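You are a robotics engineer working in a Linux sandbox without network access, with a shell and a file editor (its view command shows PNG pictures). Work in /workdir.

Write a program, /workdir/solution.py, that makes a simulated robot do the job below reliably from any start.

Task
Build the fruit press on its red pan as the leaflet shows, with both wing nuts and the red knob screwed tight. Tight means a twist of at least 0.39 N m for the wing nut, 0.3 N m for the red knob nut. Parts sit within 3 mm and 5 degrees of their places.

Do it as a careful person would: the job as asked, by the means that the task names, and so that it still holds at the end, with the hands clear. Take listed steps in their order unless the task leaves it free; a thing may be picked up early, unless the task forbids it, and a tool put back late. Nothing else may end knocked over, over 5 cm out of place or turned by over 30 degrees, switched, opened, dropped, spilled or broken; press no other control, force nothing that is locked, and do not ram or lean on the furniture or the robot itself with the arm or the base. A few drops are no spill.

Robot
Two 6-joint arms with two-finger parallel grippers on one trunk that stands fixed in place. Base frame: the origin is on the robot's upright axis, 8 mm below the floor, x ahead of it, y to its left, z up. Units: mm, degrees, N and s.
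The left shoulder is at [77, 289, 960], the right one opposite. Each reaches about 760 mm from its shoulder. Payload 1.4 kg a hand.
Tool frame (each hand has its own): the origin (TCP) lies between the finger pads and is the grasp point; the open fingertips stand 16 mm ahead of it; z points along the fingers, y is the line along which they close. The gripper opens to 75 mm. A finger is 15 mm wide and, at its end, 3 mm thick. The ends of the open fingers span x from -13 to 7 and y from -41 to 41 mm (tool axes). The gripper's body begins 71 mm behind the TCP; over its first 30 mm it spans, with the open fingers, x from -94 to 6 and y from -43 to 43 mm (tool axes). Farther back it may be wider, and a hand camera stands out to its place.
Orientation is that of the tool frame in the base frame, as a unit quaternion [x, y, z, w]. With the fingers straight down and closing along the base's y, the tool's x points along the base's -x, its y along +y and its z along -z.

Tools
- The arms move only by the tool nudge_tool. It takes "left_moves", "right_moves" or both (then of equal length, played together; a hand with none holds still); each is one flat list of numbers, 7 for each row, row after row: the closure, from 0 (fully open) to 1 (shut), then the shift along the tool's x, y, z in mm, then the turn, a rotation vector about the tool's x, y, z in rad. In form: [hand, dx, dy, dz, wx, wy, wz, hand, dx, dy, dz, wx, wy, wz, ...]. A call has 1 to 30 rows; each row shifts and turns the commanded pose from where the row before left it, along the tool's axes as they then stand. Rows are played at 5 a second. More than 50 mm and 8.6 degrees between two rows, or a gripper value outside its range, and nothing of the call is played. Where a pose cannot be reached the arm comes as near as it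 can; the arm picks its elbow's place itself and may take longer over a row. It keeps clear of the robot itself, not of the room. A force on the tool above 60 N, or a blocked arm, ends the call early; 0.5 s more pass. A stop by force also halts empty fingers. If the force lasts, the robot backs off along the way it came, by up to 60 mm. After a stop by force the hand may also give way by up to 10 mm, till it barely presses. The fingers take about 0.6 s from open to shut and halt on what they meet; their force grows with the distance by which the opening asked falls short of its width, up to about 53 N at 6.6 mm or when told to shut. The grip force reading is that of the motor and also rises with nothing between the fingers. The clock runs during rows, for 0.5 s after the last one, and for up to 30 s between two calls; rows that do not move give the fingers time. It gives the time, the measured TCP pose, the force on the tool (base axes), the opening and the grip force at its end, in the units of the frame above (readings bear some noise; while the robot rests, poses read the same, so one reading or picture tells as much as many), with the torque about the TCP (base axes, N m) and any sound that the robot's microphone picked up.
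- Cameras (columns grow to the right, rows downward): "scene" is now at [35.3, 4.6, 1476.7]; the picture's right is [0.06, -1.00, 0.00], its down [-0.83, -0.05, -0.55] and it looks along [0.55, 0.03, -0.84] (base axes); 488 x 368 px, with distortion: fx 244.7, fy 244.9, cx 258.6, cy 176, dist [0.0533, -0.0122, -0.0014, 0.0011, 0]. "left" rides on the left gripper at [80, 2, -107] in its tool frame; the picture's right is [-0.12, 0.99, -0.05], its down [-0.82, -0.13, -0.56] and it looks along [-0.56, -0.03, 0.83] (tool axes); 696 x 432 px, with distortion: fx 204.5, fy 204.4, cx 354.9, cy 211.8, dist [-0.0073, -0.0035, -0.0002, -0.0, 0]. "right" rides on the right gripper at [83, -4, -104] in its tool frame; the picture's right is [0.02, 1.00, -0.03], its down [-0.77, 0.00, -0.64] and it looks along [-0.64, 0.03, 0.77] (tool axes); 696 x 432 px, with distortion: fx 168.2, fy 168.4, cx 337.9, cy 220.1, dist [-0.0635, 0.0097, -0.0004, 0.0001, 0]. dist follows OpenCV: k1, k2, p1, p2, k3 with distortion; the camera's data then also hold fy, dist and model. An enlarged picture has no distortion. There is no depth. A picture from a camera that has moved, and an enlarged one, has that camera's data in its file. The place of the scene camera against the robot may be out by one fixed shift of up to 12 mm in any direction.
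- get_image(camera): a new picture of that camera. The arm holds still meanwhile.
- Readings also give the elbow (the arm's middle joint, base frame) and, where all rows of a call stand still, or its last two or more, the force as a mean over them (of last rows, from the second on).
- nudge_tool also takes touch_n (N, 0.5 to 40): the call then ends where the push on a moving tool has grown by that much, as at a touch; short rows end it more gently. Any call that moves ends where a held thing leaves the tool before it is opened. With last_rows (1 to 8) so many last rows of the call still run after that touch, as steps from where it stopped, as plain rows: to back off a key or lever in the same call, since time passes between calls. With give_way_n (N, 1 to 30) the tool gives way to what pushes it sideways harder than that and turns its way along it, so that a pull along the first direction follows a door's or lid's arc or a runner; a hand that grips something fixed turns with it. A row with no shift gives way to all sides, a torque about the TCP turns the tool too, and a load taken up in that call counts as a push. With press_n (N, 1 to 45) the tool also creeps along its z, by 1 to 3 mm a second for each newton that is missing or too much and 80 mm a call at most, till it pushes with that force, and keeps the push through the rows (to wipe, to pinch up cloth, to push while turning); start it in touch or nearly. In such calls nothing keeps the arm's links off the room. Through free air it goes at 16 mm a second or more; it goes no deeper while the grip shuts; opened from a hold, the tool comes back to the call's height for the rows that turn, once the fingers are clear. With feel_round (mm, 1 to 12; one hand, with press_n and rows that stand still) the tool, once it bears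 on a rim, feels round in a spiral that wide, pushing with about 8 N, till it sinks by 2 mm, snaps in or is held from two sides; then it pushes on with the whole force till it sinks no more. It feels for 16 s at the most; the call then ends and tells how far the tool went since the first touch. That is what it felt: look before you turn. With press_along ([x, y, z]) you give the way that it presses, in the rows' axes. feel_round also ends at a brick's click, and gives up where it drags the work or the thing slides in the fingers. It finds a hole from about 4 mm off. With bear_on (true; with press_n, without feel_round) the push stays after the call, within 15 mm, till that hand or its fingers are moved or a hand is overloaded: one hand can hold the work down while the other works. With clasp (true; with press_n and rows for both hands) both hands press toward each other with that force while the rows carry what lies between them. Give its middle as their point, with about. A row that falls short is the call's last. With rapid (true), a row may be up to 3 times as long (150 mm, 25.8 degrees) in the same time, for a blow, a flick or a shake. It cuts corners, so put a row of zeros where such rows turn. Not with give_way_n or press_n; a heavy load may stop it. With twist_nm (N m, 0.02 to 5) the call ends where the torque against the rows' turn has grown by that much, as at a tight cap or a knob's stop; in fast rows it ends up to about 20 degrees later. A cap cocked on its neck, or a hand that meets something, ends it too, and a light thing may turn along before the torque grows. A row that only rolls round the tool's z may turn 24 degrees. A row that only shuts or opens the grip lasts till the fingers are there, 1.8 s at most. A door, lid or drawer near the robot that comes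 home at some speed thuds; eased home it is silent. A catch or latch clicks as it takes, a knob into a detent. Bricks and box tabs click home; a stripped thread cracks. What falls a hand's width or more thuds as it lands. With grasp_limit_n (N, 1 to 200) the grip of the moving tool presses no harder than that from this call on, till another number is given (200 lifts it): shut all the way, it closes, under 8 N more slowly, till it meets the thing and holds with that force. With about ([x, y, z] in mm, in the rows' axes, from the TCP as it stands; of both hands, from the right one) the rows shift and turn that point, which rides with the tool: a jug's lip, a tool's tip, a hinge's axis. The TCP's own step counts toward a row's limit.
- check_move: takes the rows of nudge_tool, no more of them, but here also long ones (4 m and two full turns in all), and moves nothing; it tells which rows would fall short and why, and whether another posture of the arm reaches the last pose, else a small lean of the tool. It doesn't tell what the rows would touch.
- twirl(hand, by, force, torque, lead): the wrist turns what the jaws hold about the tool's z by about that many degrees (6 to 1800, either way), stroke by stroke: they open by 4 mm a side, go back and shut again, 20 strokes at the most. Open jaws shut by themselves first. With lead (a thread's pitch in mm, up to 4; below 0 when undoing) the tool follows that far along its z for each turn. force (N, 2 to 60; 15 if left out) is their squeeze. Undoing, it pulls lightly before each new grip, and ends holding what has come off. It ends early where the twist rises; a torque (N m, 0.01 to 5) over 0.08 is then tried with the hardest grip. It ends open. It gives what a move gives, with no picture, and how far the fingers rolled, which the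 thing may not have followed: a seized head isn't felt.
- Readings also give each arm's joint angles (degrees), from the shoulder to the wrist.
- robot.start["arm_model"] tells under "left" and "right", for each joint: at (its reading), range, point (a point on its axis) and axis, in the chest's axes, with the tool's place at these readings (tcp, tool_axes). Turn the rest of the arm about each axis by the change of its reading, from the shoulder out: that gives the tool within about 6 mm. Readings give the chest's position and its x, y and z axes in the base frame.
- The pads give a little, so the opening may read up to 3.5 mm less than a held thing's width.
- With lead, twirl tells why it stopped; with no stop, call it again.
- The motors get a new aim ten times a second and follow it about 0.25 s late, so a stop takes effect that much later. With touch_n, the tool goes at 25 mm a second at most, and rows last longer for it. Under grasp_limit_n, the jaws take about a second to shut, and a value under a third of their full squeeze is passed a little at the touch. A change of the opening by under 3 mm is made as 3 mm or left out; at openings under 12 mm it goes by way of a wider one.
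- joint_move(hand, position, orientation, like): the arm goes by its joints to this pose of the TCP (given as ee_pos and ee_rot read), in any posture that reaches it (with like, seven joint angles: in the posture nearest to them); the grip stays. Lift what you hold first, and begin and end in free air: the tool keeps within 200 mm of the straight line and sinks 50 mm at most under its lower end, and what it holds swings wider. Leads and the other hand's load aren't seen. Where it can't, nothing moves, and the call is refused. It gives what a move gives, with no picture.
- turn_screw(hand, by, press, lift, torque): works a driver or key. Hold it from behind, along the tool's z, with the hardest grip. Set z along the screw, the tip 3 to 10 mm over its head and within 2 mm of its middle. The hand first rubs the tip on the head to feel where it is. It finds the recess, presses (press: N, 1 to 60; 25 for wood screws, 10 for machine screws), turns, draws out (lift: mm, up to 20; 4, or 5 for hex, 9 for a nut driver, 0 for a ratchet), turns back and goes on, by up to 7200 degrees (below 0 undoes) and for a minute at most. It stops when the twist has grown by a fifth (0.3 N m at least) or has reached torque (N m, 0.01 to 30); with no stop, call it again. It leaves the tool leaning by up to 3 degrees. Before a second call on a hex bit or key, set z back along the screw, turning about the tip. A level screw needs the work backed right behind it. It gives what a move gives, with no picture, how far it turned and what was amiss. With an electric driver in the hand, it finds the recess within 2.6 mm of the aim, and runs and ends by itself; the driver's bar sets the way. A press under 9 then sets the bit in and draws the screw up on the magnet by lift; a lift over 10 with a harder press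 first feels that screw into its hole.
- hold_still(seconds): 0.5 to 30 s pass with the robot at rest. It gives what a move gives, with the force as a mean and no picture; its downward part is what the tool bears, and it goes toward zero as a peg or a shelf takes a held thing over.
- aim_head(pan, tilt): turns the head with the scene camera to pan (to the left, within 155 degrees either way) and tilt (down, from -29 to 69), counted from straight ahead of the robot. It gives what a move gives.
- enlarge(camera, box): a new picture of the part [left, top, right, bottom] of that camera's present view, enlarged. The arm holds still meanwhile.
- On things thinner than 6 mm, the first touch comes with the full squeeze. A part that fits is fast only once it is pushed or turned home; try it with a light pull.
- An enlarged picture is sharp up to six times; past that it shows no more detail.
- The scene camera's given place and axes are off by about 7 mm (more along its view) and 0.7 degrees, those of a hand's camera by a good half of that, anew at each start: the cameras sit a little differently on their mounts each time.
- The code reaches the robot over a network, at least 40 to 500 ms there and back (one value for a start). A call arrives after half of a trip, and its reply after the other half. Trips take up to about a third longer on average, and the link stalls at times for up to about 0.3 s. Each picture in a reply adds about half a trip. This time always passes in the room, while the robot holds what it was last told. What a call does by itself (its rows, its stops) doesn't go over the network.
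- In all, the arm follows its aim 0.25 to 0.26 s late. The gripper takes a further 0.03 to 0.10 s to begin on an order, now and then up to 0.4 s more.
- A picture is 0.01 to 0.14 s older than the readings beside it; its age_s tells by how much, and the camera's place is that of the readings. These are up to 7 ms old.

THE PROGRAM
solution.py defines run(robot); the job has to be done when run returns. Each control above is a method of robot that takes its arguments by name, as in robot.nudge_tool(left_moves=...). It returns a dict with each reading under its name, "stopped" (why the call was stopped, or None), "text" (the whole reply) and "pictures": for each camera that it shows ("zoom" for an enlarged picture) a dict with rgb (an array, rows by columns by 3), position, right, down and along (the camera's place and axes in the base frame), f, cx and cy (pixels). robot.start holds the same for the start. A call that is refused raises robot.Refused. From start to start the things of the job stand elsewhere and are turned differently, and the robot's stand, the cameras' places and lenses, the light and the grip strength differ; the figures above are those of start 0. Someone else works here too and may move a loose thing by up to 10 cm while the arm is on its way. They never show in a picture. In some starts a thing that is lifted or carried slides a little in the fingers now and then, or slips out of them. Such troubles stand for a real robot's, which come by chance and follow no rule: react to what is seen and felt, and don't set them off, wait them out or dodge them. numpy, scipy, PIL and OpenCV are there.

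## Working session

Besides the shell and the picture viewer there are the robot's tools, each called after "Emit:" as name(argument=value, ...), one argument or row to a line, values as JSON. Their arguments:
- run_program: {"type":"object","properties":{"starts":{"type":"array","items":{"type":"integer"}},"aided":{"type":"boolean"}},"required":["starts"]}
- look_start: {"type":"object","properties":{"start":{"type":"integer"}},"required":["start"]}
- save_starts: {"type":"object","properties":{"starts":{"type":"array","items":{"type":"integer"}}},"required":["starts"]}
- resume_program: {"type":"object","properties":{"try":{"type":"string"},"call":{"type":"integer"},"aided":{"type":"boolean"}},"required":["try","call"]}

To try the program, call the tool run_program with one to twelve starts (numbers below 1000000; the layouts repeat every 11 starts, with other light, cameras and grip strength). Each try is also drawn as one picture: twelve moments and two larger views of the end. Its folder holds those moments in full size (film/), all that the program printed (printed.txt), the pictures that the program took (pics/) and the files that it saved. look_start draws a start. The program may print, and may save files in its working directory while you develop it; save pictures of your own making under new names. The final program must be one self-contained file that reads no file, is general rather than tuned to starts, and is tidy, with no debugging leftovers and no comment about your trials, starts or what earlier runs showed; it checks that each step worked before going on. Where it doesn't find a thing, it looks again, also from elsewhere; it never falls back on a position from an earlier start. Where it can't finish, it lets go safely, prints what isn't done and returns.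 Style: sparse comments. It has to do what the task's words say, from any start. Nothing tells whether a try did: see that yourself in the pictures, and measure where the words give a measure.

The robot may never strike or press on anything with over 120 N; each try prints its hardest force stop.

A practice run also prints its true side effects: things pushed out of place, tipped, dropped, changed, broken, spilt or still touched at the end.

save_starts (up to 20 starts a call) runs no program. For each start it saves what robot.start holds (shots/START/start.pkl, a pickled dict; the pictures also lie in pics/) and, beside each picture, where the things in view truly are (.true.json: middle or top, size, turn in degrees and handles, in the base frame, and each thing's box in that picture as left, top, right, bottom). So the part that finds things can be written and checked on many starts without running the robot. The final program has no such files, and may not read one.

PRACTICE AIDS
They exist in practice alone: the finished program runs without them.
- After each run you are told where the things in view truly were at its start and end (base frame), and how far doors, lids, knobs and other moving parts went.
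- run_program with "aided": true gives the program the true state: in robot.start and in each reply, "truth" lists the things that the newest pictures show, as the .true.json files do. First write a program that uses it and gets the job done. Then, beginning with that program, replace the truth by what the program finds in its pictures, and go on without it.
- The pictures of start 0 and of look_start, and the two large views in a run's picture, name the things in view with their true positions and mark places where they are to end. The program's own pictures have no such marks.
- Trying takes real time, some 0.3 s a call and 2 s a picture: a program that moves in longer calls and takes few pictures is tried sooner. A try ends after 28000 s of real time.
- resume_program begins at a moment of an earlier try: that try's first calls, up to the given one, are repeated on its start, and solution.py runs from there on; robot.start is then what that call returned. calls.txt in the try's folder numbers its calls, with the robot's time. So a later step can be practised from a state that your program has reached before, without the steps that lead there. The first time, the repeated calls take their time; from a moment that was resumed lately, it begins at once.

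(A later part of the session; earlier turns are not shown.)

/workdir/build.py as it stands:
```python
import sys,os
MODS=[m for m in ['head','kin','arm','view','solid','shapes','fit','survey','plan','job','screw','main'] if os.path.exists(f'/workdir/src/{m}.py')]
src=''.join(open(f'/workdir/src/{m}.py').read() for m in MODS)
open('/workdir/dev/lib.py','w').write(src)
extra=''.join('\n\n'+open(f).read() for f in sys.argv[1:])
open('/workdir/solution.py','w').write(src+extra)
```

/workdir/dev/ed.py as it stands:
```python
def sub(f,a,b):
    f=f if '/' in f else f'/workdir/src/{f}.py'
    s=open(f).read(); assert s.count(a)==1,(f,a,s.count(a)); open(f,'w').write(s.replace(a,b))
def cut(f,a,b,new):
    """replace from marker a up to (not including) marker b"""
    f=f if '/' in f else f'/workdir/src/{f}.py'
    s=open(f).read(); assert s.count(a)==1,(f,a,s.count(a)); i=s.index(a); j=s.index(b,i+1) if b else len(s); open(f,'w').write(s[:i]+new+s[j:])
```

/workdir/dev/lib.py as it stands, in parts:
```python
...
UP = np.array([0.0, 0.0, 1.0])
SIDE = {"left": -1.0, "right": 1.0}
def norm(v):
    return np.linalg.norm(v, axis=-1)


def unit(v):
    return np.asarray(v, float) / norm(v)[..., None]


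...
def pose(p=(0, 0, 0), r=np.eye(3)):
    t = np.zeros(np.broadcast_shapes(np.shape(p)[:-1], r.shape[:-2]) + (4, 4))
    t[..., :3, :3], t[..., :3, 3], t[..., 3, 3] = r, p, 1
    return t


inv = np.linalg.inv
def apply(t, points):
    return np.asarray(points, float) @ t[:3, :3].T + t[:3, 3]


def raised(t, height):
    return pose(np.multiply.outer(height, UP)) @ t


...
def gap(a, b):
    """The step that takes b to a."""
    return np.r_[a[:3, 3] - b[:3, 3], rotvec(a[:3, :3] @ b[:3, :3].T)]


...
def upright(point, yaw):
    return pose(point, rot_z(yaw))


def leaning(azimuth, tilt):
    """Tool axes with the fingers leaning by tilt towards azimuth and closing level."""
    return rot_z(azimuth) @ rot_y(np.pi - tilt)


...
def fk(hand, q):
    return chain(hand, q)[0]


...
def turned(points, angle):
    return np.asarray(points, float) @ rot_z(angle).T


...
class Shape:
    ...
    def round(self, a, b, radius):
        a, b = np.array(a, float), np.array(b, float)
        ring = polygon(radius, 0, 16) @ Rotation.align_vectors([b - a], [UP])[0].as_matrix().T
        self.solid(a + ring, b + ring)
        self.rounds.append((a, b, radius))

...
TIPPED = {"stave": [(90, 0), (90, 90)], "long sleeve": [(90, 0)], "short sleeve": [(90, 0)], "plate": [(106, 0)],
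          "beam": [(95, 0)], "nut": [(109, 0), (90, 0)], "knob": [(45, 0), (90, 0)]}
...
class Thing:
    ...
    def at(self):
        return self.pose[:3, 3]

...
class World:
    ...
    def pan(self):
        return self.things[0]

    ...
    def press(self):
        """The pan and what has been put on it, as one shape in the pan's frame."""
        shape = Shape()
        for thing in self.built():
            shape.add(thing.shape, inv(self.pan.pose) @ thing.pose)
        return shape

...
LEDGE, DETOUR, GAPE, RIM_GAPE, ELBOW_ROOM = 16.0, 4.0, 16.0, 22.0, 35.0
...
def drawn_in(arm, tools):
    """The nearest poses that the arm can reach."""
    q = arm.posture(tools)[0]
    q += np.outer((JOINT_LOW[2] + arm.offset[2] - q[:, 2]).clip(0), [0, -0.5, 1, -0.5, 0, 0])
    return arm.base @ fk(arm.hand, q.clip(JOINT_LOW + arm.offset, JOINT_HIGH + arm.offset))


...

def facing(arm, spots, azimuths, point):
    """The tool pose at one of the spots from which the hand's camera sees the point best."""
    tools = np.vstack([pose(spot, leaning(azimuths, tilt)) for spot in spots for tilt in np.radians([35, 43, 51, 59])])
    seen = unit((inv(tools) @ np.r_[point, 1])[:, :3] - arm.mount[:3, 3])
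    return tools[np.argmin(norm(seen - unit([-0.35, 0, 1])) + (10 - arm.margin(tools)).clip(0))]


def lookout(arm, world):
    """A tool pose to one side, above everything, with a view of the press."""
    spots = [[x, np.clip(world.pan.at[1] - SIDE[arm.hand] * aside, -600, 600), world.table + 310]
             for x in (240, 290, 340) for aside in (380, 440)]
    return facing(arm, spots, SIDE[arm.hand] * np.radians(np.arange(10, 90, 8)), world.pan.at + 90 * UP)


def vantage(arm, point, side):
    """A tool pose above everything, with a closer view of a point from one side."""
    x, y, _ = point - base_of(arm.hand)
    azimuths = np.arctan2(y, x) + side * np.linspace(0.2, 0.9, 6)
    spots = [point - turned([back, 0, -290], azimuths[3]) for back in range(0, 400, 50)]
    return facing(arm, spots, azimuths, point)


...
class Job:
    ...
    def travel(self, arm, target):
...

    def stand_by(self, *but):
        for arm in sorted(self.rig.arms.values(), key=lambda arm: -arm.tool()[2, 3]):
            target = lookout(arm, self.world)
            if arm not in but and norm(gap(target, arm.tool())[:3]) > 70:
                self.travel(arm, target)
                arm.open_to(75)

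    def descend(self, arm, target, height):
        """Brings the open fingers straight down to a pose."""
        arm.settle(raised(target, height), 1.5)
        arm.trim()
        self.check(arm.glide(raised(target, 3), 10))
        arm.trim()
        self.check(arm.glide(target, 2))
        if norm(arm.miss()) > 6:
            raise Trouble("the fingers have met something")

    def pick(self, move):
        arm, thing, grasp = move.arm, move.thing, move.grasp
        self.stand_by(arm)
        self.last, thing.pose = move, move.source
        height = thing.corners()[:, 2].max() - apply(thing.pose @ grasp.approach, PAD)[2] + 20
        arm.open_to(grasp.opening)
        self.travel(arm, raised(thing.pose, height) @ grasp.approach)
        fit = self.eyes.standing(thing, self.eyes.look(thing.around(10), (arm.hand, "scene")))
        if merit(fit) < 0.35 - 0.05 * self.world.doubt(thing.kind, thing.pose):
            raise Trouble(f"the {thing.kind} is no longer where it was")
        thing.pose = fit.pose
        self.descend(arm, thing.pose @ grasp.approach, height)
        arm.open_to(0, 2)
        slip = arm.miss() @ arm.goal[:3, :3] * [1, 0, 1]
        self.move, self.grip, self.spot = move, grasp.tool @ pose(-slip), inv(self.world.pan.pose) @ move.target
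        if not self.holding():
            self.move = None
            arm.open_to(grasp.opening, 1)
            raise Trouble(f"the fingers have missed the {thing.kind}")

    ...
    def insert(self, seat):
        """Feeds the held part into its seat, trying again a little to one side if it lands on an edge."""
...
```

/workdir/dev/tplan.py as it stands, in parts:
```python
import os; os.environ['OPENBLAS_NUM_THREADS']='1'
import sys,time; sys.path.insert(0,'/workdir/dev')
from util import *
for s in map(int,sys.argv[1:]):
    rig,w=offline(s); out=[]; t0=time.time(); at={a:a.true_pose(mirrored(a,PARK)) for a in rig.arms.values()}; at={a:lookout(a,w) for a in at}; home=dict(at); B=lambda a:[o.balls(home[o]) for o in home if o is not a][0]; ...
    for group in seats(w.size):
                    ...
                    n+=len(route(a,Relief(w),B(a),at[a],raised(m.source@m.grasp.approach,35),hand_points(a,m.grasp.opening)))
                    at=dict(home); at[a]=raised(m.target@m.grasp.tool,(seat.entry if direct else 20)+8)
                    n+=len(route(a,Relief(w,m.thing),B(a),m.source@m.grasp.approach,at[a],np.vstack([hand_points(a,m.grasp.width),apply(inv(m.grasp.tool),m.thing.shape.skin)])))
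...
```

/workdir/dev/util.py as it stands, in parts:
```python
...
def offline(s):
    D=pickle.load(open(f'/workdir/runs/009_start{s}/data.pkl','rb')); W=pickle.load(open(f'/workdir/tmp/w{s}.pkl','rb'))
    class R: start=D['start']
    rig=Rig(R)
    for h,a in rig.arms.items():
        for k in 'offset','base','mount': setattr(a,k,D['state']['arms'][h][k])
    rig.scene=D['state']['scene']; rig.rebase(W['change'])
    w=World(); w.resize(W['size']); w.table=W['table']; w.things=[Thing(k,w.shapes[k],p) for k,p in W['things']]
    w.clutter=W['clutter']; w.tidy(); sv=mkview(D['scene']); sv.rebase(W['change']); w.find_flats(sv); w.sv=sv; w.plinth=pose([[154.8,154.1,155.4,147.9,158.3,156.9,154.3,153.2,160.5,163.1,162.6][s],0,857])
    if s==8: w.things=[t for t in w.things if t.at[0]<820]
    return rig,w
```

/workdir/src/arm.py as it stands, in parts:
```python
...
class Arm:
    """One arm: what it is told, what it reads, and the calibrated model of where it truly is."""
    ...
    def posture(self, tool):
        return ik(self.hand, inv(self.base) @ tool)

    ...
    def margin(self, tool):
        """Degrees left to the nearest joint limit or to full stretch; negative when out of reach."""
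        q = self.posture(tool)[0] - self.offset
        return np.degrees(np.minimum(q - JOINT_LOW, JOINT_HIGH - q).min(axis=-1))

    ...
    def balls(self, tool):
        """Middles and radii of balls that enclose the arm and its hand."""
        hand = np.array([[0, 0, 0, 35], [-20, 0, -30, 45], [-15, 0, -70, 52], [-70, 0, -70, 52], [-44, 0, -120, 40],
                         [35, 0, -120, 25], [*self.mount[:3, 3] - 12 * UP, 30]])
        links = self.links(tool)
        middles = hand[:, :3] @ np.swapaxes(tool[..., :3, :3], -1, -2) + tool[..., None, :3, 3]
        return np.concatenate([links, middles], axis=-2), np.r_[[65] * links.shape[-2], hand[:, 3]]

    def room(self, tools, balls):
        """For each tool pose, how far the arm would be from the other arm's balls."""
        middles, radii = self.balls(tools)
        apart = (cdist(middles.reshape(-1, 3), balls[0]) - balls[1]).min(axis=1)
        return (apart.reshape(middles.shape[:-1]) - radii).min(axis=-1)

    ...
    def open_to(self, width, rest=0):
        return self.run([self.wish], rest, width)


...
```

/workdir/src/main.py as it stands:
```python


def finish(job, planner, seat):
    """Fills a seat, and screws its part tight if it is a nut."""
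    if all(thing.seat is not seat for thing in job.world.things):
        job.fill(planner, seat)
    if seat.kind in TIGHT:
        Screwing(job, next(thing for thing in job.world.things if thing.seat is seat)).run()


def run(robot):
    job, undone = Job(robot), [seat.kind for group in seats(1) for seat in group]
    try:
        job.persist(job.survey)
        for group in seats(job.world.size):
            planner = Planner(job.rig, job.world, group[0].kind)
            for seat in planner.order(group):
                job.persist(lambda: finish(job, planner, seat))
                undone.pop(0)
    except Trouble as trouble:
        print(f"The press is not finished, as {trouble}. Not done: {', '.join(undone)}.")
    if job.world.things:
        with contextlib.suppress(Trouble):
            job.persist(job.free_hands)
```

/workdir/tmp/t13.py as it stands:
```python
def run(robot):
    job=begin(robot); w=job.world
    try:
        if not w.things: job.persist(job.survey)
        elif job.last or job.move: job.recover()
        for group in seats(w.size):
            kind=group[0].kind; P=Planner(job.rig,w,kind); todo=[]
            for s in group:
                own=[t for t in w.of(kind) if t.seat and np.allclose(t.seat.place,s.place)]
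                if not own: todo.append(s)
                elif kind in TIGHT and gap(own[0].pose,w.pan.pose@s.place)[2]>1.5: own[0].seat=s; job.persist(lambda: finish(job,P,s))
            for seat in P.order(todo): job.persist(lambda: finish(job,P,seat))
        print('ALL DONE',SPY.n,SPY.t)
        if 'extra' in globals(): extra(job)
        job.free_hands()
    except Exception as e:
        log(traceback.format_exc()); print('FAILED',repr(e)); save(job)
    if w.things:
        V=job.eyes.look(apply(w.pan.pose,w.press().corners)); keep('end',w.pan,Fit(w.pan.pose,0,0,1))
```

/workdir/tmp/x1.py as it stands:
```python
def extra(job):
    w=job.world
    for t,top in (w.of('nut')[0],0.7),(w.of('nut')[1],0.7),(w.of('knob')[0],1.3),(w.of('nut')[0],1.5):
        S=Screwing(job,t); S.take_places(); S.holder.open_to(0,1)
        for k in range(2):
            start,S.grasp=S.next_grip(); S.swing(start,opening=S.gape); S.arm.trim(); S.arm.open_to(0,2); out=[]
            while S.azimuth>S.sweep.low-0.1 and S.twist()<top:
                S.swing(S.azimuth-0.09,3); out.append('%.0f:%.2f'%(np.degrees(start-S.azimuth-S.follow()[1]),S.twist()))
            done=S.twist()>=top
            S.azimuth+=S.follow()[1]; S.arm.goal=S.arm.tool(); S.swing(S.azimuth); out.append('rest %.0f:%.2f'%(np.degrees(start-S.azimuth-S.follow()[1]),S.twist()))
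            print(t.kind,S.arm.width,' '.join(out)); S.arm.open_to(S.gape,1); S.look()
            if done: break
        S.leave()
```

```bash
cd /workdir && cat > tmp/e5.py <<'E'
import sys; sys.path.insert(0,'/workdir/dev')
from ed import *
cut('plan','def facing','def vantage','''def facing(arm, spots, azimuths, point):
    """Tool poses at the spots, and how badly the hand's camera sees the point from each."""
    tools = np.vstack([pose(spot, leaning(azimuths, tilt)) for spot in spots for tilt in np.radians([35, 43, 51, 59])])
    seen = unit((inv(tools) @ np.r_[point, 1])[:, :3] - arm.mount[:3, 3])
    return tools, norm(seen - unit([-0.35, 0, 1])) + (10 - arm.margin(tools)).clip(0)


def lookout(arm, world, move=None):
    """A tool pose to one side, above everything and out of the way of a move, with a view of the press."""
    spots = [[x, np.clip(world.pan.at[1] - SIDE[arm.hand] * aside, -600, 600), world.table + 310]
             for x in (240, 290, 340) for aside in range(380, 700, 60)]
    tools, cost = facing(arm, spots, SIDE[arm.hand] * np.radians(np.arange(10, 90, 8)), world.pan.at + 90 * UP)
    cost += norm(tools[:, :3, 3] - world.pan.at) / 300
    if move:
        ends = move.arm.posture(drawn_in(move.arm, raised(np.array([move.source, move.target]) @ move.grasp.tool, 150)))[0]
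        for tool in [move.source @ move.grasp.tool, *move.arm.base @ fk(move.arm.hand, np.linspace(*ends, 4))]:
            cost += (2 * ELBOW_ROOM - arm.room(tools, move.arm.balls(tool))).clip(0) / 20
    return tools[cost.argmin()]


''')
sub('plan','    return facing(arm, spots, azimuths, point)\n','    tools, cost = facing(arm, spots, azimuths, point)\n    return tools[cost.argmin()]\n')
cut('job','    def stand_by','    def descend','''    def stand_by(self, but=None, move=None):
        for arm in sorted(self.rig.arms.values(), key=lambda arm: -arm.tool()[2, 3]):
            if arm is not but and norm(gap(target := lookout(arm, self.world, move), arm.tool())[:3]) > 30:
                self.travel(arm, target)
                arm.open_to(75)

''')
sub('job','''        self.stand_by(arm)
        self.last''','''        self.stand_by(arm, move)
        self.last''')
sub('/workdir/dev/tplan.py','B=lambda a:[o.balls(home[o])','B=lambda a:[o.balls(lookout(o,w,m))')
sub('/workdir/dev/tplan.py',"at=dict(home); at[a]","at={o:lookout(o,w,m) for o in home}; at[a]")
sub('/workdir/dev/util.py',"w.things=[t for t in w.things if t.at[0]<820]","[setattr(t,'pose',upright([620,-420,w.table],0)) for t in w.things if t.at[0]>=820]")
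E
python3 tmp/e5.py && python3 build.py dev/hook.py tmp/x1.py tmp/t13.py && (python3 dev/tplan.py 0 1 2 3 4 5 > tmp/a.txt 2>&1 & python3 dev/tplan.py 6 7 8 9 10 > tmp/b.txt 2>&1; wait); cat tmp/a.txt tmp/b.txt | grep -c NOROUTE;  cat tmp/a.txt tmp/b.txt | tr '|' '\n' | grep "NOROUTE\|FAIL\|s "; tail -3 tmp/b.txt; cat > tmp/o8.py <<'E'
import sys,time; sys.path.insert(0,'/workdir/dev')
from util import *
for s in 0,1,4,9:
    rig,w=offline(s)
    for a in rig.arms.values():
        T=lookout(a,w); print(s,a.hand,T[:3,3],np.degrees(a.posture(T)[0]),apply(inv(T@a.mount),w.pan.at+90*UP))
        if s==0:
          for p in itertools.product((690, 330), (-430, -10) if a.hand=='right' else (10,410)):
            for side in -1,1:
                P=np.r_[p,w.table]; T=vantage(a,P,side); print('   ',p,T[:3,3],a.margin(T).round(),apply(inv(T@a.mount),P))
E
python3 tmp/o8.py
```

```text
0
0 41s 936 rin l1 t38
1 21s 1016 rin r3 t30
2 17s 800 rin r1 t38
3 34s 935 rin l1 t30
4 25s 928 rin r2 t15
5 16s 813 rin r6 t30
6 17s 787 rin l5 t45
7 45s 939 rin l1 t38
8 45s 921 rin l1 t38
9 38s 909 rin l2 t38
10 37s 892 rin l1 t38
8 45s 921 rin l1 t38|sta l2 t52|sta l9 t60 d5|> r0 t15|sta l2 t30|sta r2 t60|sta l2 t60|sta r3 t45 d2|> r0 t30|sta l0 t30|> r3 t68|sta l0 t30|lon r4 t60|lon l2 t60|hoo l3 t30 d20|pla l1 t38|sho l3 t45|> r0 t0|sho l2 t30|bea l1 t45|> l0 t0|nut l6 t45|nut l4 t45|han l2 t45|kno l1 t45
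9 38s 909 rin l2 t38|sta r2 t52|sta l1 t45|sta r2 t45 d1|sta r7 t75 d1|sta r2 t45|> r0 t7|sta l0 t23|> r0 t7|sta l1 t38|> r1 t30|sta l1 t15|lon l4 t60|lon l4 t60|hoo l2 t15 d20|pla l0 t23|sho l2 t23|sho l3 t52|bea l0 t30|nut l4 t22|nut l3 t38|han l2 t45|kno l0 t23
10 37s 892 rin l1 t38|sta l5 t60|> r1 t38|sta l7 t30 d5|> r1 t15|sta l2 t30|sta r2 t52|sta l7 t68|> r1 t45|sta l0 t30|> r2 t60|sta l0 t15|> r20 t75|sta l0 t30|lon l4 t60|lon r4 t52 d9|hoo l3 t30 d20|pla l0 t30|sho l3 t38|sho l3 t52|bea l1 t38|nut l3 t30|nut l4 t38|han l1 t30|kno l1 t38
0 left [ 340.   461.1 1056.6] [49.8  3.3 93.6 73.8 57.6 78.2] [-203.3 -205.5  525.6]
    (690, 10) [ 516.3  313.8 1036.6] 16.0 [ -64.5 -202.7  532.2]
    (690, 10) [ 346.2  -55.6 1036.6] 17.0 [  32.3 -215.1  529.4]
    (690, 410) [ 374.4  561.3 1036.6] 11.0 [ -56.5 -145.5  557.5]
    (690, 410) [ 479.5  196.3 1036.6] 12.0 [  30.  -173.9  508.5]
    (330, 10) [ 304.1  208.3 1036.6] 13.0 [ -46.1 -198.7  417.6]
    (330, 10) [  85.    59.9 1036.6] 11.0 [  53.  -196.7  454.5]
    (330, 410) [ 184.1  444.7 1036.6] 10.0 [ -63.3 -215.3  367.4]
    (330, 410) [ 249.8  283.2 1036.6] 13.0 [  37.9 -230.8  357.8]
0 right [ 340.  -298.9 1056.6] [-19.2  -8.3 101.6  73.5 -48.9 -70.7] [ -11.7 -212.8  574.7]
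    (690, -430) [ 452.1 -173.3 1036.6] 11.0 [ -65.  -191.5  541.5]
    (690, -430) [ 369.9 -571.6 1036.6] 12.0 [  32.6 -191.3  544.8]
    (690, -10) [ 346.2   55.6 1036.6] 17.0 [ -63.9 -246.9  511.4]
    (690, -10) [ 516.3 -313.8 1036.6] 19.0 [  33.7 -246.7  514.7]
    (330, -430) [ 257.8 -298.5 1036.6] 11.0 [ -51.  -245.3  346.7]
    (330, -430) [ 182.2 -455.6 1036.6] 12.0 [  31.8 -245.1  349.5]
    (330, -10) [  85.   -59.9 1036.6] 11.0 [ -81.8 -219.8  438.4]
    (330, -10) [ 297.7 -257.9 1036.6] 11.0 [  56.3 -219.5  443. ]
1 left [ 340.   226.2 1058.4] [ 6.3 -4.3 97.8 75.2 50.1 74.4] [ -71.  -183.7  514.2]
1 right [ 340.  -533.8 1058.4] [-59.   11.7  83.7  77.  -57.6 -80.2] [ 343.  -207.6  329.6]
4 left [ 340.   320.5 1051.2] [19.  -5.8 97.  71.2 39.1 62.1] [-159.1 -135.8  528.7]
4 right [ 340.  -439.5 1051.2] [-45.   -0.6  93.9  74.6 -48.7 -73.2] [ 285.5 -165.3  434.8]
9 left [ 340.   534.  1060.3] [51.8 10.4 79.9 73.2 38.8 63.8] [-285.8 -132.4  461.3]
9 right [ 340.  -226.  1060.3] [ -3.5 -10.2 103.9  63.5 -46.6 -59. ] [  -5.4 -168.5  562.1]
```

```bash
cd /workdir && python3 - <<'E'
import sys; sys.path.insert(0,'/workdir/dev')
from ed import *
sub('plan','spots = [point - turned([back, 0, -290], azimuths[3]) for back in range(0, 400, 50)]','spots = [np.maximum(point - turned([back, 0, -290], azimuths[3]), [200, -600, 0]) for back in range(0, 400, 50)]')
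E
python3 build.py dev/hook.py tmp/x1.py tmp/t13.py
```

```text
(no output)
```

Emit:
resume_program(
  try="025_start4",
  call=701,
  aided=true,
)

```text
start 4: the program crashed; ended at 1592 s after 0 calls; force stops 0; side effects: none; picture: runs/026_start4/film.png
truly, at the start (base frame, mm): press pan middle [446.0, -61.0, 841.0], turned -89.0 degrees; foot ring middle [283.0, 207.0, 763.0], turned 96.0 degrees; oak stave middle [444.0, -282.0, 802.0], turned 95.0 degrees; oak stave middle [422.0, -335.0, 802.0], turned 99.0 degrees; oak stave middle [454.0, -396.0, 802.0], turned 95.0 degrees; oak stave middle [578.0, -409.0, 797.0], turned -60.0 degrees; oak stave middle [487.0, -403.0, 802.0], turned 117.0 degrees; oak stave middle [482.0, -326.0, 802.0], turned 80.0 degrees; oak stave middle [567.0, -345.0, 797.0], turned -55.0 degrees; oak stave middle [619.0, -358.0, 797.0], turned -83.0 degrees; long sleeve middle [388.0, -261.0, 785.0], turned 15.0 degrees; short sleeve middle [412.0, -396.0, 776.0], turned 53.0 degrees; long sleeve middle [366.0, -304.0, 785.0], turned 15.0 degrees; short sleeve middle [388.0, -450.0, 776.0], turned -96.0 degrees; top hoop middle [439.0, 200.0, 763.0], turned 94.0 degrees; press plate middle [294.0, -309.0, 817.0], turned 65.0 degrees
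truly, at the end (base frame, mm): press pan middle [446.0, -61.0, 841.0], turned -90.0 degrees; foot ring middle [455.0, -61.0, 775.0], turned 90.0 degrees; oak stave middle [402.0, -61.0, 818.0], turned 90.0 degrees; oak stave middle [418.0, -99.0, 818.0], turned -45.0 degrees; oak stave middle [508.0, -61.0, 818.0], turned -90.0 degrees; oak stave middle [417.0, -24.0, 818.0], turned 45.0 degrees; oak stave middle [492.0, -23.0, 818.0], turned 135.0 degrees; oak stave middle [455.0, -114.0, 818.0], turned -180.0 degrees; oak stave middle [455.0, -8.0, 818.0], turned 1.0 degrees; oak stave middle [494.0, -98.0, 818.0], turned 45.0 degrees; long sleeve middle [454.0, 29.0, 809.0], turned 45.0 degrees; short sleeve middle [455.0, -150.0, 878.0], turned 154.0 degrees; long sleeve middle [455.0, -151.0, 809.0], turned 19.0 degrees; short sleeve middle [455.0, 29.0, 878.0], turned -78.0 degrees; top hoop middle [454.0, -61.0, 848.0], turned 90.0 degrees; press plate middle [454.0, -60.0, 830.0], turned 54.0 degrees
state 140 0.3924248434925237
Traceback (most recent call last):
  File "solution.py", line 2410, in run
    job=begin(robot); w=job.world
  File "solution.py", line 2388, in begin
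    print('state', S['n'], min(D)); assert min(D) < 0.01
                                           ^^^^^^^^^^^^^
AssertionError
```

View /workdir/runs/026_start4/film.png

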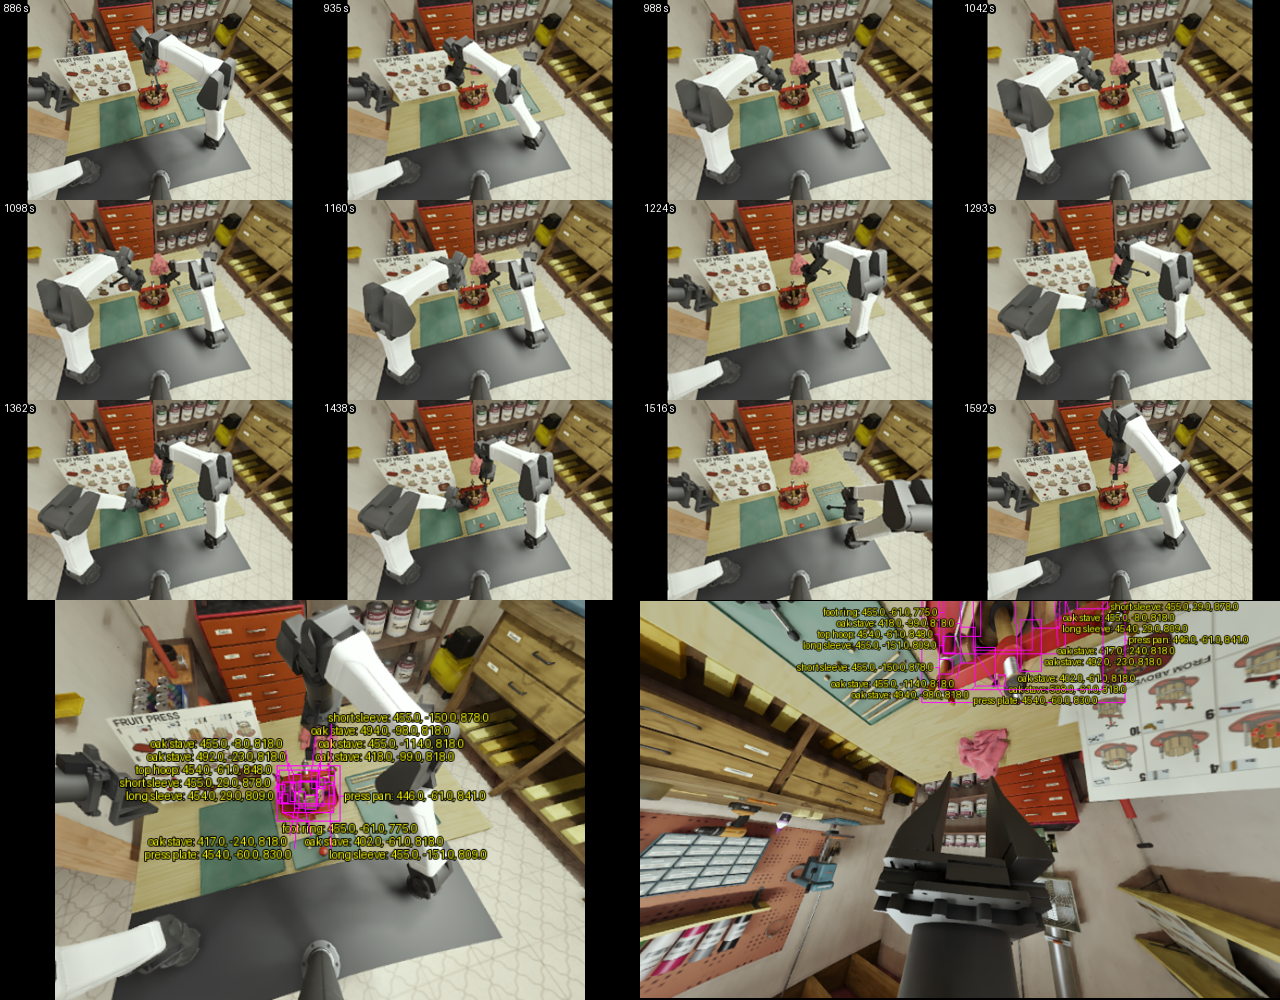

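```bash
cd /workdir; paste <(cut -d' ' -f1-4 runs/025_start4/calls.txt) <(cut -d' ' -f2 runs/026_start4/calls.txt) | awk '{d=$2-$5; if ((d-p)>0.35 || (p-d)>0.35) print $0, d; p=d}' | head -20; head -3 runs/026_start4/calls.txt; grep -n '!!' runs/025_start4/log.txt | head -5 | cut -c1-150
```

```text
592 1278.8 s nudge_tool	1279.2 -0.4
594 1288.7 s nudge_tool	1288.8 -0.1
596 1299.3 s nudge_tool	1298.7 0.6
600 1319.9 s nudge_tool	1319.6 0.3
605 1334.1 s nudge_tool	1332.6 1.5
607 1343.4 s nudge_tool	1342.3 1.1
611 1364.0 s nudge_tool	1362.5 1.5
613 1373.9 s nudge_tool	1372.8 1.1
620 1398.5 s nudge_tool	1397.0 1.5
624 1419.3 s nudge_tool	1417.4 1.9
626 1430.3 s nudge_tool	1427.8 2.5
635 1463.6 s nudge_tool	1462.5 1.1
662 1520.9 s nudge_tool	1519.0 1.9
665 1530.3 s nudge_tool	1527.6 2.7
689 1579.2 s nudge_tool	1576.0 3.2
702 1598.8 s nudge_tool	 1598.8
703 1604.8 s nudge_tool	 1604.8
704 1606.8 s nudge_tool	 1606.8
705 1608.8 s nudge_tool	 1608.8
706 1610.7 s nudge_tool	 1610.7
1 4.9 s nudge_tool
2 8.3 s nudge_tool
3 12.7 s nudge_tool
83: 538  1163   493   !! nudge_tool stopped in row 5 (left hand): the torque grew by the amount asked; the commanded pose is now the measured one ['st
180: 635  1464  1046   !! nudge_tool stopped in row 13 (right hand): the torque grew by the amount asked; the commanded pose is now the measured one [
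228: 713  1625  1265   !! nudge_tool None ['left hand out of reach, approached as far as the arm can: row 4 (row 4: the arm would meet the other arm; 
229: 715  1628  1266   !! nudge_tool None ['left hand out of reach, approached as far as the arm can: row 1 (row 1: the arm would meet the other arm; 
238: 722  1646  1310   !! nudge_tool None ['the left forearm leant on something, up to 6 N']
```

Emit:
run_program(
  starts=[3,5,6,8],
  aided=true,
)

```text
start 3: the program ran to its end; ended at 152 s after 73 calls; force stops 0; side effects: fp ring is still touched; picture: runs/027_start3/film.png
truly, at the start (base frame, mm): press pan middle [559.0, 142.0, 829.0], turned -69.0 degrees; foot ring middle [379.0, 401.0, 747.0], turned -42.0 degrees; oak stave middle [534.0, -119.0, 787.0], turned 96.0 degrees; oak stave middle [540.0, -178.0, 787.0], turned 96.0 degrees; oak stave middle [573.0, -228.0, 787.0], turned 97.0 degrees; oak stave middle [583.0, -323.0, 787.0], turned 139.0 degrees; oak stave middle [779.0, -256.0, 782.0], turned 6.0 degrees; oak stave middle [685.0, -169.0, 782.0], turned -108.0 degrees; oak stave middle [711.0, -230.0, 782.0], turned 133.0 degrees; oak stave middle [678.0, -96.0, 782.0], turned 93.0 degrees; long sleeve middle [456.0, -234.0, 770.0], turned 76.0 degrees; short sleeve middle [453.0, -127.0, 760.0], turned -156.0 degrees; long sleeve middle [460.0, -195.0, 770.0], turned 178.0 degrees; short sleeve middle [507.0, -290.0, 760.0], turned -54.0 degrees; top hoop middle [540.0, 424.0, 747.0], turned 136.0 degrees; press plate middle [375.0, -158.0, 804.0], turned -167.0 degrees
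truly, at the end (base frame, mm): press pan middle [559.0, 142.0, 829.0], turned -69.0 degrees; foot ring middle [567.0, 145.0, 935.0], turned -68.0 degrees; oak stave middle [534.0, -119.0, 787.0], turned 96.0 degrees; oak stave middle [540.0, -178.0, 787.0], turned 96.0 degrees; oak stave middle [573.0, -228.0, 787.0], turned 97.0 degrees; oak stave middle [583.0, -323.0, 787.0], turned 139.0 degrees; oak stave middle [779.0, -256.0, 782.0], turned 6.0 degrees; oak stave middle [685.0, -169.0, 782.0], turned -108.0 degrees; oak stave middle [711.0, -230.0, 782.0], turned 133.0 degrees; oak stave middle [678.0, -96.0, 782.0], turned 93.0 degrees; long sleeve middle [456.0, -234.0, 770.0], turned 76.0 degrees; short sleeve middle [453.0, -127.0, 760.0], turned -156.0 degrees; long sleeve middle [460.0, -195.0, 770.0], turned 178.0 degrees; short sleeve middle [507.0, -290.0, 760.0], turned -54.0 degrees; top hoop middle [540.0, 424.0, 747.0], turned 136.0 degrees; press plate middle [375.0, -158.0, 804.0], turned -167.0 degrees
FAILED TypeError('<lambda>() takes 5 positional arguments but 6 were given')

start 5: the program ran to its end; ended at 179 s after 79 calls; force stops 0; side effects: fp ring is still touched; picture: runs/027_start5/film.png
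truly, at the start (base frame, mm): press pan middle [516.0, -160.0, 826.0], turned 100.0 degrees; foot ring middle [367.0, 173.0, 744.0], turned -131.0 degrees; oak stave middle [451.0, -369.0, 784.0], turned 85.0 degrees; oak stave middle [417.0, -430.0, 784.0], turned 71.0 degrees; oak stave middle [466.0, -475.0, 784.0], turned 73.0 degrees; oak stave middle [649.0, -431.0, 780.0], turned 179.0 degrees; oak stave middle [580.0, -396.0, 780.0], turned 71.0 degrees; oak stave middle [556.0, -573.0, 780.0], turned -53.0 degrees; oak stave middle [594.0, -455.0, 780.0], turned -24.0 degrees; oak stave middle [648.0, -506.0, 780.0], turned 100.0 degrees; long sleeve middle [368.0, -302.0, 762.0], turned 171.0 degrees; short sleeve middle [394.0, -467.0, 758.0], turned -139.0 degrees; long sleeve middle [374.0, -437.0, 767.0], turned -29.0 degrees; short sleeve middle [392.0, -519.0, 758.0], turned 0.0 degrees; top hoop middle [522.0, 160.0, 744.0], turned 87.0 degrees; press plate middle [298.0, -362.0, 801.0], turned 63.0 degrees
truly, at the end (base frame, mm): press pan middle [516.0, -160.0, 826.0], turned 100.0 degrees; foot ring middle [504.0, -165.0, 934.0], turned -81.0 degrees; oak stave middle [451.0, -369.0, 784.0], turned 85.0 degrees; oak stave middle [417.0, -430.0, 784.0], turned 71.0 degrees; oak stave middle [466.0, -475.0, 784.0], turned 73.0 degrees; oak stave middle [649.0, -431.0, 780.0], turned 179.0 degrees; oak stave middle [580.0, -396.0, 780.0], turned 71.0 degrees; oak stave middle [556.0, -573.0, 780.0], turned -53.0 degrees; oak stave middle [594.0, -455.0, 780.0], turned -24.0 degrees; oak stave middle [648.0, -506.0, 780.0], turned 100.0 degrees; long sleeve middle [368.0, -302.0, 762.0], turned 171.0 degrees; short sleeve middle [394.0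, -467.0, 758.0], turned -139.0 degrees; long sleeve middle [374.0, -437.0, 767.0], turned -29.0 degrees; short sleeve middle [392.0, -519.0, 758.0], turned 0.0 degrees; top hoop middle [522.0, 160.0, 744.0], turned 87.0 degrees; press plate middle [298.0, -362.0, 801.0], turned 63.0 degrees
FAILED TypeError('<lambda>() takes 5 positional arguments but 6 were given')

start 6: the program ran to its end; ended at 2000 s after 259 calls; force stops 0; side effects: none; picture: runs/027_start6/film.png
truly, at the start (base frame, mm): press pan middle [425.0, -86.0, 840.0], turned -73.0 degrees; foot ring middle [263.0, 181.0, 758.0], turned 102.0 degrees; oak stave middle [455.0, -322.0, 799.0], turned 100.0 degrees; oak stave middle [443.0, -365.0, 799.0], turned 108.0 degrees; oak stave middle [422.0, -481.0, 799.0], turned -101.0 degrees; oak stave middle [486.0, -497.0, 799.0], turned 100.0 degrees; oak stave middle [587.0, -330.0, 794.0], turned -129.0 degrees; oak stave middle [639.0, -475.0, 794.0], turned 77.0 degrees; oak stave middle [687.0, -505.0, 794.0], turned -2.0 degrees; oak stave middle [592.0, -382.0, 794.0], turned -15.0 degrees; long sleeve middle [389.0, -352.0, 782.0], turned -137.0 degrees; short sleeve middle [350.0, -280.0, 767.0], turned -18.0 degrees; long sleeve middle [414.0, -377.0, 782.0], turned -14.0 degrees; short sleeve middle [415.0, -529.0, 772.0], turned 76.0 degrees; top hoop middle [413.0, 221.0, 758.0], turned -93.0 degrees; press plate middle [313.0, -362.0, 815.0], turned -52.0 degrees
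truly, at the end (base frame, mm): press pan middle [425.0, -86.0, 840.0], turned -73.0 degrees; foot ring middle [263.0, 181.0, 758.0], turned 102.0 degrees; oak stave middle [455.0, -322.0, 799.0], turned 100.0 degrees; oak stave middle [443.0, -365.0, 799.0], turned 108.0 degrees; oak stave middle [422.0, -481.0, 799.0], turned -101.0 degrees; oak stave middle [486.0, -497.0, 799.0], turned 100.0 degrees; oak stave middle [587.0, -330.0, 794.0], turned -129.0 degrees; oak stave middle [639.0, -475.0, 794.0], turned 77.0 degrees; oak stave middle [687.0, -505.0, 794.0], turned -2.0 degrees; oak stave middle [592.0, -382.0, 794.0], turned -15.0 degrees; long sleeve middle [389.0, -352.0, 782.0], turned -137.0 degrees; short sleeve middle [350.0, -280.0, 767.0], turned -18.0 degrees; long sleeve middle [414.0, -377.0, 782.0], turned -14.0 degrees; short sleeve middle [415.0, -529.0, 772.0], turned 76.0 degrees; top hoop middle [413.0, 221.0, 758.0], turned -93.0 degrees; press plate middle [313.0, -362.0, 815.0], turned -52.0 degrees
77 the arm touched something
121 the arm touched something
122 the arm touched something
160 the arm touched something
192 the arm touched something
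224 the arm touched something
256 the arm touched something
FAILED Trouble('the arm touched something')

start 8: the program ran to its end; ended at 178 s after 77 calls; force stops 0; side effects: fp ring is still touched; picture: runs/027_start8/film.png
truly, at the start (base frame, mm): press pan middle [574.0, 112.0, 842.0], turned -84.0 degrees; foot ring middle [384.0, 374.0, 761.0], turned -95.0 degrees; oak stave middle [515.0, -105.0, 801.0], turned 97.0 degrees; oak stave middle [548.0, -155.0, 801.0], turned 103.0 degrees; oak stave middle [548.0, -215.0, 801.0], turned 86.0 degrees; oak stave middle [644.0, -94.0, 797.0], turned 166.0 degrees; oak stave middle [571.0, -99.0, 801.0], turned 97.0 degrees; oak stave middle [578.0, -157.0, 801.0], turned 97.0 degrees; oak stave middle [674.0, -210.0, 797.0], turned 124.0 degrees; oak stave middle [742.0, -280.0, 797.0], turned 57.0 degrees; long sleeve middle [447.0, -132.0, 784.0], turned 170.0 degrees; short sleeve middle [484.0, -202.0, 775.0], turned 107.0 degrees; long sleeve middle [463.0, -254.0, 784.0], turned -177.0 degrees; short sleeve middle [501.0, -282.0, 775.0], turned 166.0 degrees; top hoop middle [543.0, 405.0, 761.0], turned -112.0 degrees; press plate middle [344.0, -150.0, 818.0], turned -69.0 degrees
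truly, at the end (base frame, mm): press pan middle [574.0, 112.0, 842.0], turned -84.0 degrees; foot ring middle [577.0, 114.0, 947.0], turned -84.0 degrees; oak stave middle [515.0, -105.0, 801.0], turned 97.0 degrees; oak stave middle [548.0, -155.0, 801.0], turned 103.0 degrees; oak stave middle [548.0, -215.0, 801.0], turned 86.0 degrees; oak stave middle [644.0, -94.0, 797.0], turned 166.0 degrees; oak stave middle [571.0, -99.0, 801.0], turned 97.0 degrees; oak stave middle [578.0, -157.0, 801.0], turned 97.0 degrees; oak stave middle [674.0, -210.0, 797.0], turned 124.0 degrees; oak stave middle [742.0, -280.0, 797.0], turned 57.0 degrees; long sleeve middle [447.0, -132.0, 784.0], turned 170.0 degrees; short sleeve middle [484.0, -202.0, 775.0], turned 107.0 degrees; long sleeve middle [463.0, -254.0, 784.0], turned -177.0 degrees; short sleeve middle [501.0, -282.0, 775.0], turned 166.0 degrees; top hoop middle [543.0, 405.0, 761.0], turned -112.0 degrees; press plate middle [344.0, -150.0, 818.0], turned -69.0 degrees
FAILED TypeError('<lambda>() takes 5 positional arguments but 6 were given')
```

```bash
cd /workdir; cut -c1-260 runs/027_start6/log.txt | head -50; for s in 3 5 8; do echo == $s; cut -c1-200 runs/027_start$s/log.txt | head -16; done
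```

```text
  60   106   348   FOUND stave [ 443.7 -324.6  736.1] up 1.00 least 0.36 q0.46 s4.6
  60   106   348   FOUND stave [ 411.1 -483.8  733.5] up 1.00 least 0.36 q0.46 s5.5
  60   106   348   FOUND stave [ 454.3 -354.7  735.8] up 1.00 least 0.36 q0.41 s4.2
  60   106   352   FOUND long sleeve [ 403.3 -532.2  727.9] up 1.00 least 0.36 q0.49 s4.2
  60   106   352 survey size 1.064 11
  61   106   417   FOUND knob [ 513.3 -303.4  750.4] up -0.09 least 0.42 q0.49 s5.0
  61   106   444   FOUND short sleeve [ 551.  -478.1  752.8] up -0.04 least 0.42 q0.57 s5.4
  61   106   444   FOUND short sleeve [ 527.2 -338.9  753.1] up -0.00 least 0.42 q0.46 s5.7
  77   387   902   !! nudge_tool stopped in row 13 (left hand): the arm was blocked; the commanded pose is now the measured one ['the left forearm leant on something, up to 18 N', 'stops so far: 1', 'stopped in row 13 (left hand): the arm was blocked; the comm
  77   387   902 TROUBLE the arm touched something ['persist', 'survey', 'seek', 'travel', 'run']
  77   387   902 STATE 77 to recover
  78   390   904   !! nudge_tool None ['stops so far: 1']
  79   392   905   !! nudge_tool None ['stops so far: 1']
  93   392   916     anchor q0.44 s3.0 [-0.2  0.2 -0. ][ 0.   0.  -0.2]
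  93   392   917     standing q0.74 s1.5 [-1.3  0.8  1. ][ 0.1  0.2 -0.4]
  93   392   917     standing q0.51 s2.0 [ 0.2 -0.2 -0. ][0.1 0.1 0.8]
  93   392   917     standing q0.56 s1.2 [ 1.1 -1.4  2.7][0.  0.2 1. ]
  93   392   917     standing q0.68 s1.6 [ 2.4 -1.7  2. ][0.2 0.2 0.3]
  93   392   917     standing q0.56 s3.0 [-0.2  0.   1.8][-0.3 -0.3 -1.8]
  93   392   917     standing q0.46 s2.5 [-0.   0.1 -0.7][0.2 0.  0. ]
  93   392   917     standing q0.38 s2.7 [ 0.4 -0.5  0.5][0.1 0.  0.2]
  93   392   917     standing q0.50 s2.0 [-0.1 -0.4 -0.3][-0.1  0.1 -0.6]
  93   392   918     standing q0.40 s2.2 [-5.7  4.9 -0.5][0.3 0.2 1. ]
  93   392   918     standing q0.57 s1.6 [ 0.2 -0.3 -0.1][ 0.1 -0.1 -0. ]
  93   392   918     standing q0.43 s1.4 [ 1.5  0.7 -2.1][ 0.7 -3.3  4.8]
  93   392   918     standing q0.53 s1.8 [-0.1 -1.3 -0.2][2.3 0.5 1.8]
  93   392   918     standing q0.48 s2.2 [-3.  -2.5 -1.2][1.4 0.3 1.8]
  93   392   918   SEEK [[ 443.7 -324.6  736.1]
 [ 454.3 -354.7  735.8]]
  95   392   990   FOUND stave [ 436.4 -390.   755.7] up -0.10 least 0.42 q0.52 s2.5
  96   437  1008   !! nudge_tool None ['stops so far: 1']
  98   471  1109   !! nudge_tool None ['stops so far: 1']
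 102   537  1314   !! nudge_tool None ['stops so far: 1']
 104   572  1417   !! nudge_tool None ['stops so far: 1']
 108   638  1630   !! nudge_tool None ['stops so far: 1']
 110   673  1736   !! nudge_tool None ['stops so far: 1']
 114   740  1927   !! nudge_tool None ['stops so far: 1']
 116   774  2025   !! nudge_tool None ['stops so far: 1']
 118   774  2199   FOUND stave [556.2 529.2 750.3] up -0.03 least 0.42 q0.72 s1.2
 119   838  2216   !! nudge_tool None ['stops so far: 1']
 120   839  2216   !! nudge_tool None ['stops so far: 1']
 121   843  2218   !! nudge_tool None ['the left forearm leant on something, up to 5 N', 'stops so far: 1']
 121   843  2218 TROUBLE the arm touched something ['recover', 'seek', 'travel', 'run']
 121   843  2218 STATE 121 to recover
 122   846  2220   !! nudge_tool None ['the left forearm leant on something, up to 6 N', 'stops so far: 1']
 122   846  2220 TROUBLE the arm touched something ['recover', 'free_hands', 'stand_by', 'travel', 'run']
 122   846  2220 STATE 122 to recover
 136   846  2231     anchor q0.44 s3.0 [-0.1  0.3 -0. ][-0.   0.  -0.3]
 136   846  2232     standing q0.74 s1.5 [-1.4  0.9  1.1][ 0.1  0.2 -0.4]
 136   846  2232     standing q0.52 s1.9 [ 6.5 -6.9 -0.6][ 0.  -0.3 -0.5]
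== 3
  56    94   224 survey size 1.069 21
  56    94   224 STATE 56 surveyed
  56    94   225 MOVE ring [366.2 399.3 729.6] left direct cost 1.1 tilt 30 w 18.8 short 0.0
  62   137   249     standing q0.75 s1.3 [ 0.1 -0.2 -0.1][ 0.1 -0.1 -0.1]
  65   142   252     descended [0.1 0.4 0.5][-0.1  0.2  0.2] [-0.6  0.4  0.1]
  66   144   254     gripped 18.6 [-0.2  0.3  0.4] [-0.5 -0.7  0.4]
  70   149   263     anchor q0.48 s1.2 [-0.6 -0.5  0. ][ 0.  -0.   0.3]
  70   149   265 Traceback (most recent call last):
  File "solution.py", line 2420, in run
    for seat in P.order(todo): job.persist(lambda: finish(job,P,seat))
                               ~~~~~~~~~~~^^^^^^^^^^^^^^^^^^^^^^^^^^^^
  File "solution.py", line 2131, in persist
    return step()
  File "solution.py", line 2420, in <lambda>
    for seat in P.order(todo): job.persist(lambda: finish(job,P,seat))
                                                   ~~~~~~^^^^^^^^^^^^
== 5
  60   107   245 survey size 1.049 21
  60   107   245 STATE 60 surveyed
  60   107   246 MOVE ring [360.6 172.4 731.6] right direct cost 6.0 tilt 30 w 18.5 short 0.0
  67   159   273     standing q0.80 s1.0 [0.5 0.1 0.1][ 0.1 -0.   0. ]
  71   168   278     descended [-0.9  0.7 -0.7][ 0.1 -0.  -0.2] [ 0.1 -0.7  0.4]
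  72   170   280     gripped 18.3 [-0.7  0.3  0.3] [ 0.  -1.1  0.5]
  76   174   289     anchor q0.61 s1.2 [-0.8 -0.4  0. ][ 0.  0. -0.]
  76   174   291 Traceback (most recent call last):
  File "solution.py", line 2420, in run
    for seat in P.order(todo): job.persist(lambda: finish(job,P,seat))
                               ~~~~~~~~~~~^^^^^^^^^^^^^^^^^^^^^^^^^^^^
  File "solution.py", line 2131, in persist
    return step()
  File "solution.py", line 2420, in <lambda>
    for seat in P.order(todo): job.persist(lambda: finish(job,P,seat))
                                                   ~~~~~~^^^^^^^^^^^^
== 8
  60   110   265   FOUND stave [ 575.5 -146.6  751.5] up 1.00 least 0.36 q0.52 s4.8
  60   110   265 survey size 1.046 21
  60   110   266 STATE 60 surveyed
  60   110   266 MOVE ring [379.  382.8 751.6] left direct cost 0.6 tilt 38 w 18.4 short 0.0
  66   160   292     standing q0.64 s1.5 [0.5 0.1 0.1][ 0.4 -0.2 -0.1]
  69   167   295     descended [1.1 0.6 1.1][ 0.1 -0.3 -0.1] [-0.1  0.1  0.4]
  70   169   297     gripped 18.3 [0.8 0.3 1.1] [-0.3  0.2  0.8]
  74   174   307     anchor q0.42 s1.4 [0.3 0.4 0. ][-0.  -0.   0.2]
  74   174   308 Traceback (most recent call last):
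  File "solution.py", line 2420, in run
    for seat in P.order(todo): job.persist(lambda: finish(job,P,seat))
                               ~~~~~~~~~~~^^^^^^^^^^^^^^^^^^^^^^^^^^^^
  File "solution.py", line 2131, in persist
    return step()
  File "solution.py", line 2420, in <lambda>
    for seat in P.order(todo): job.persist(lambda: finish(job,P,seat))
```

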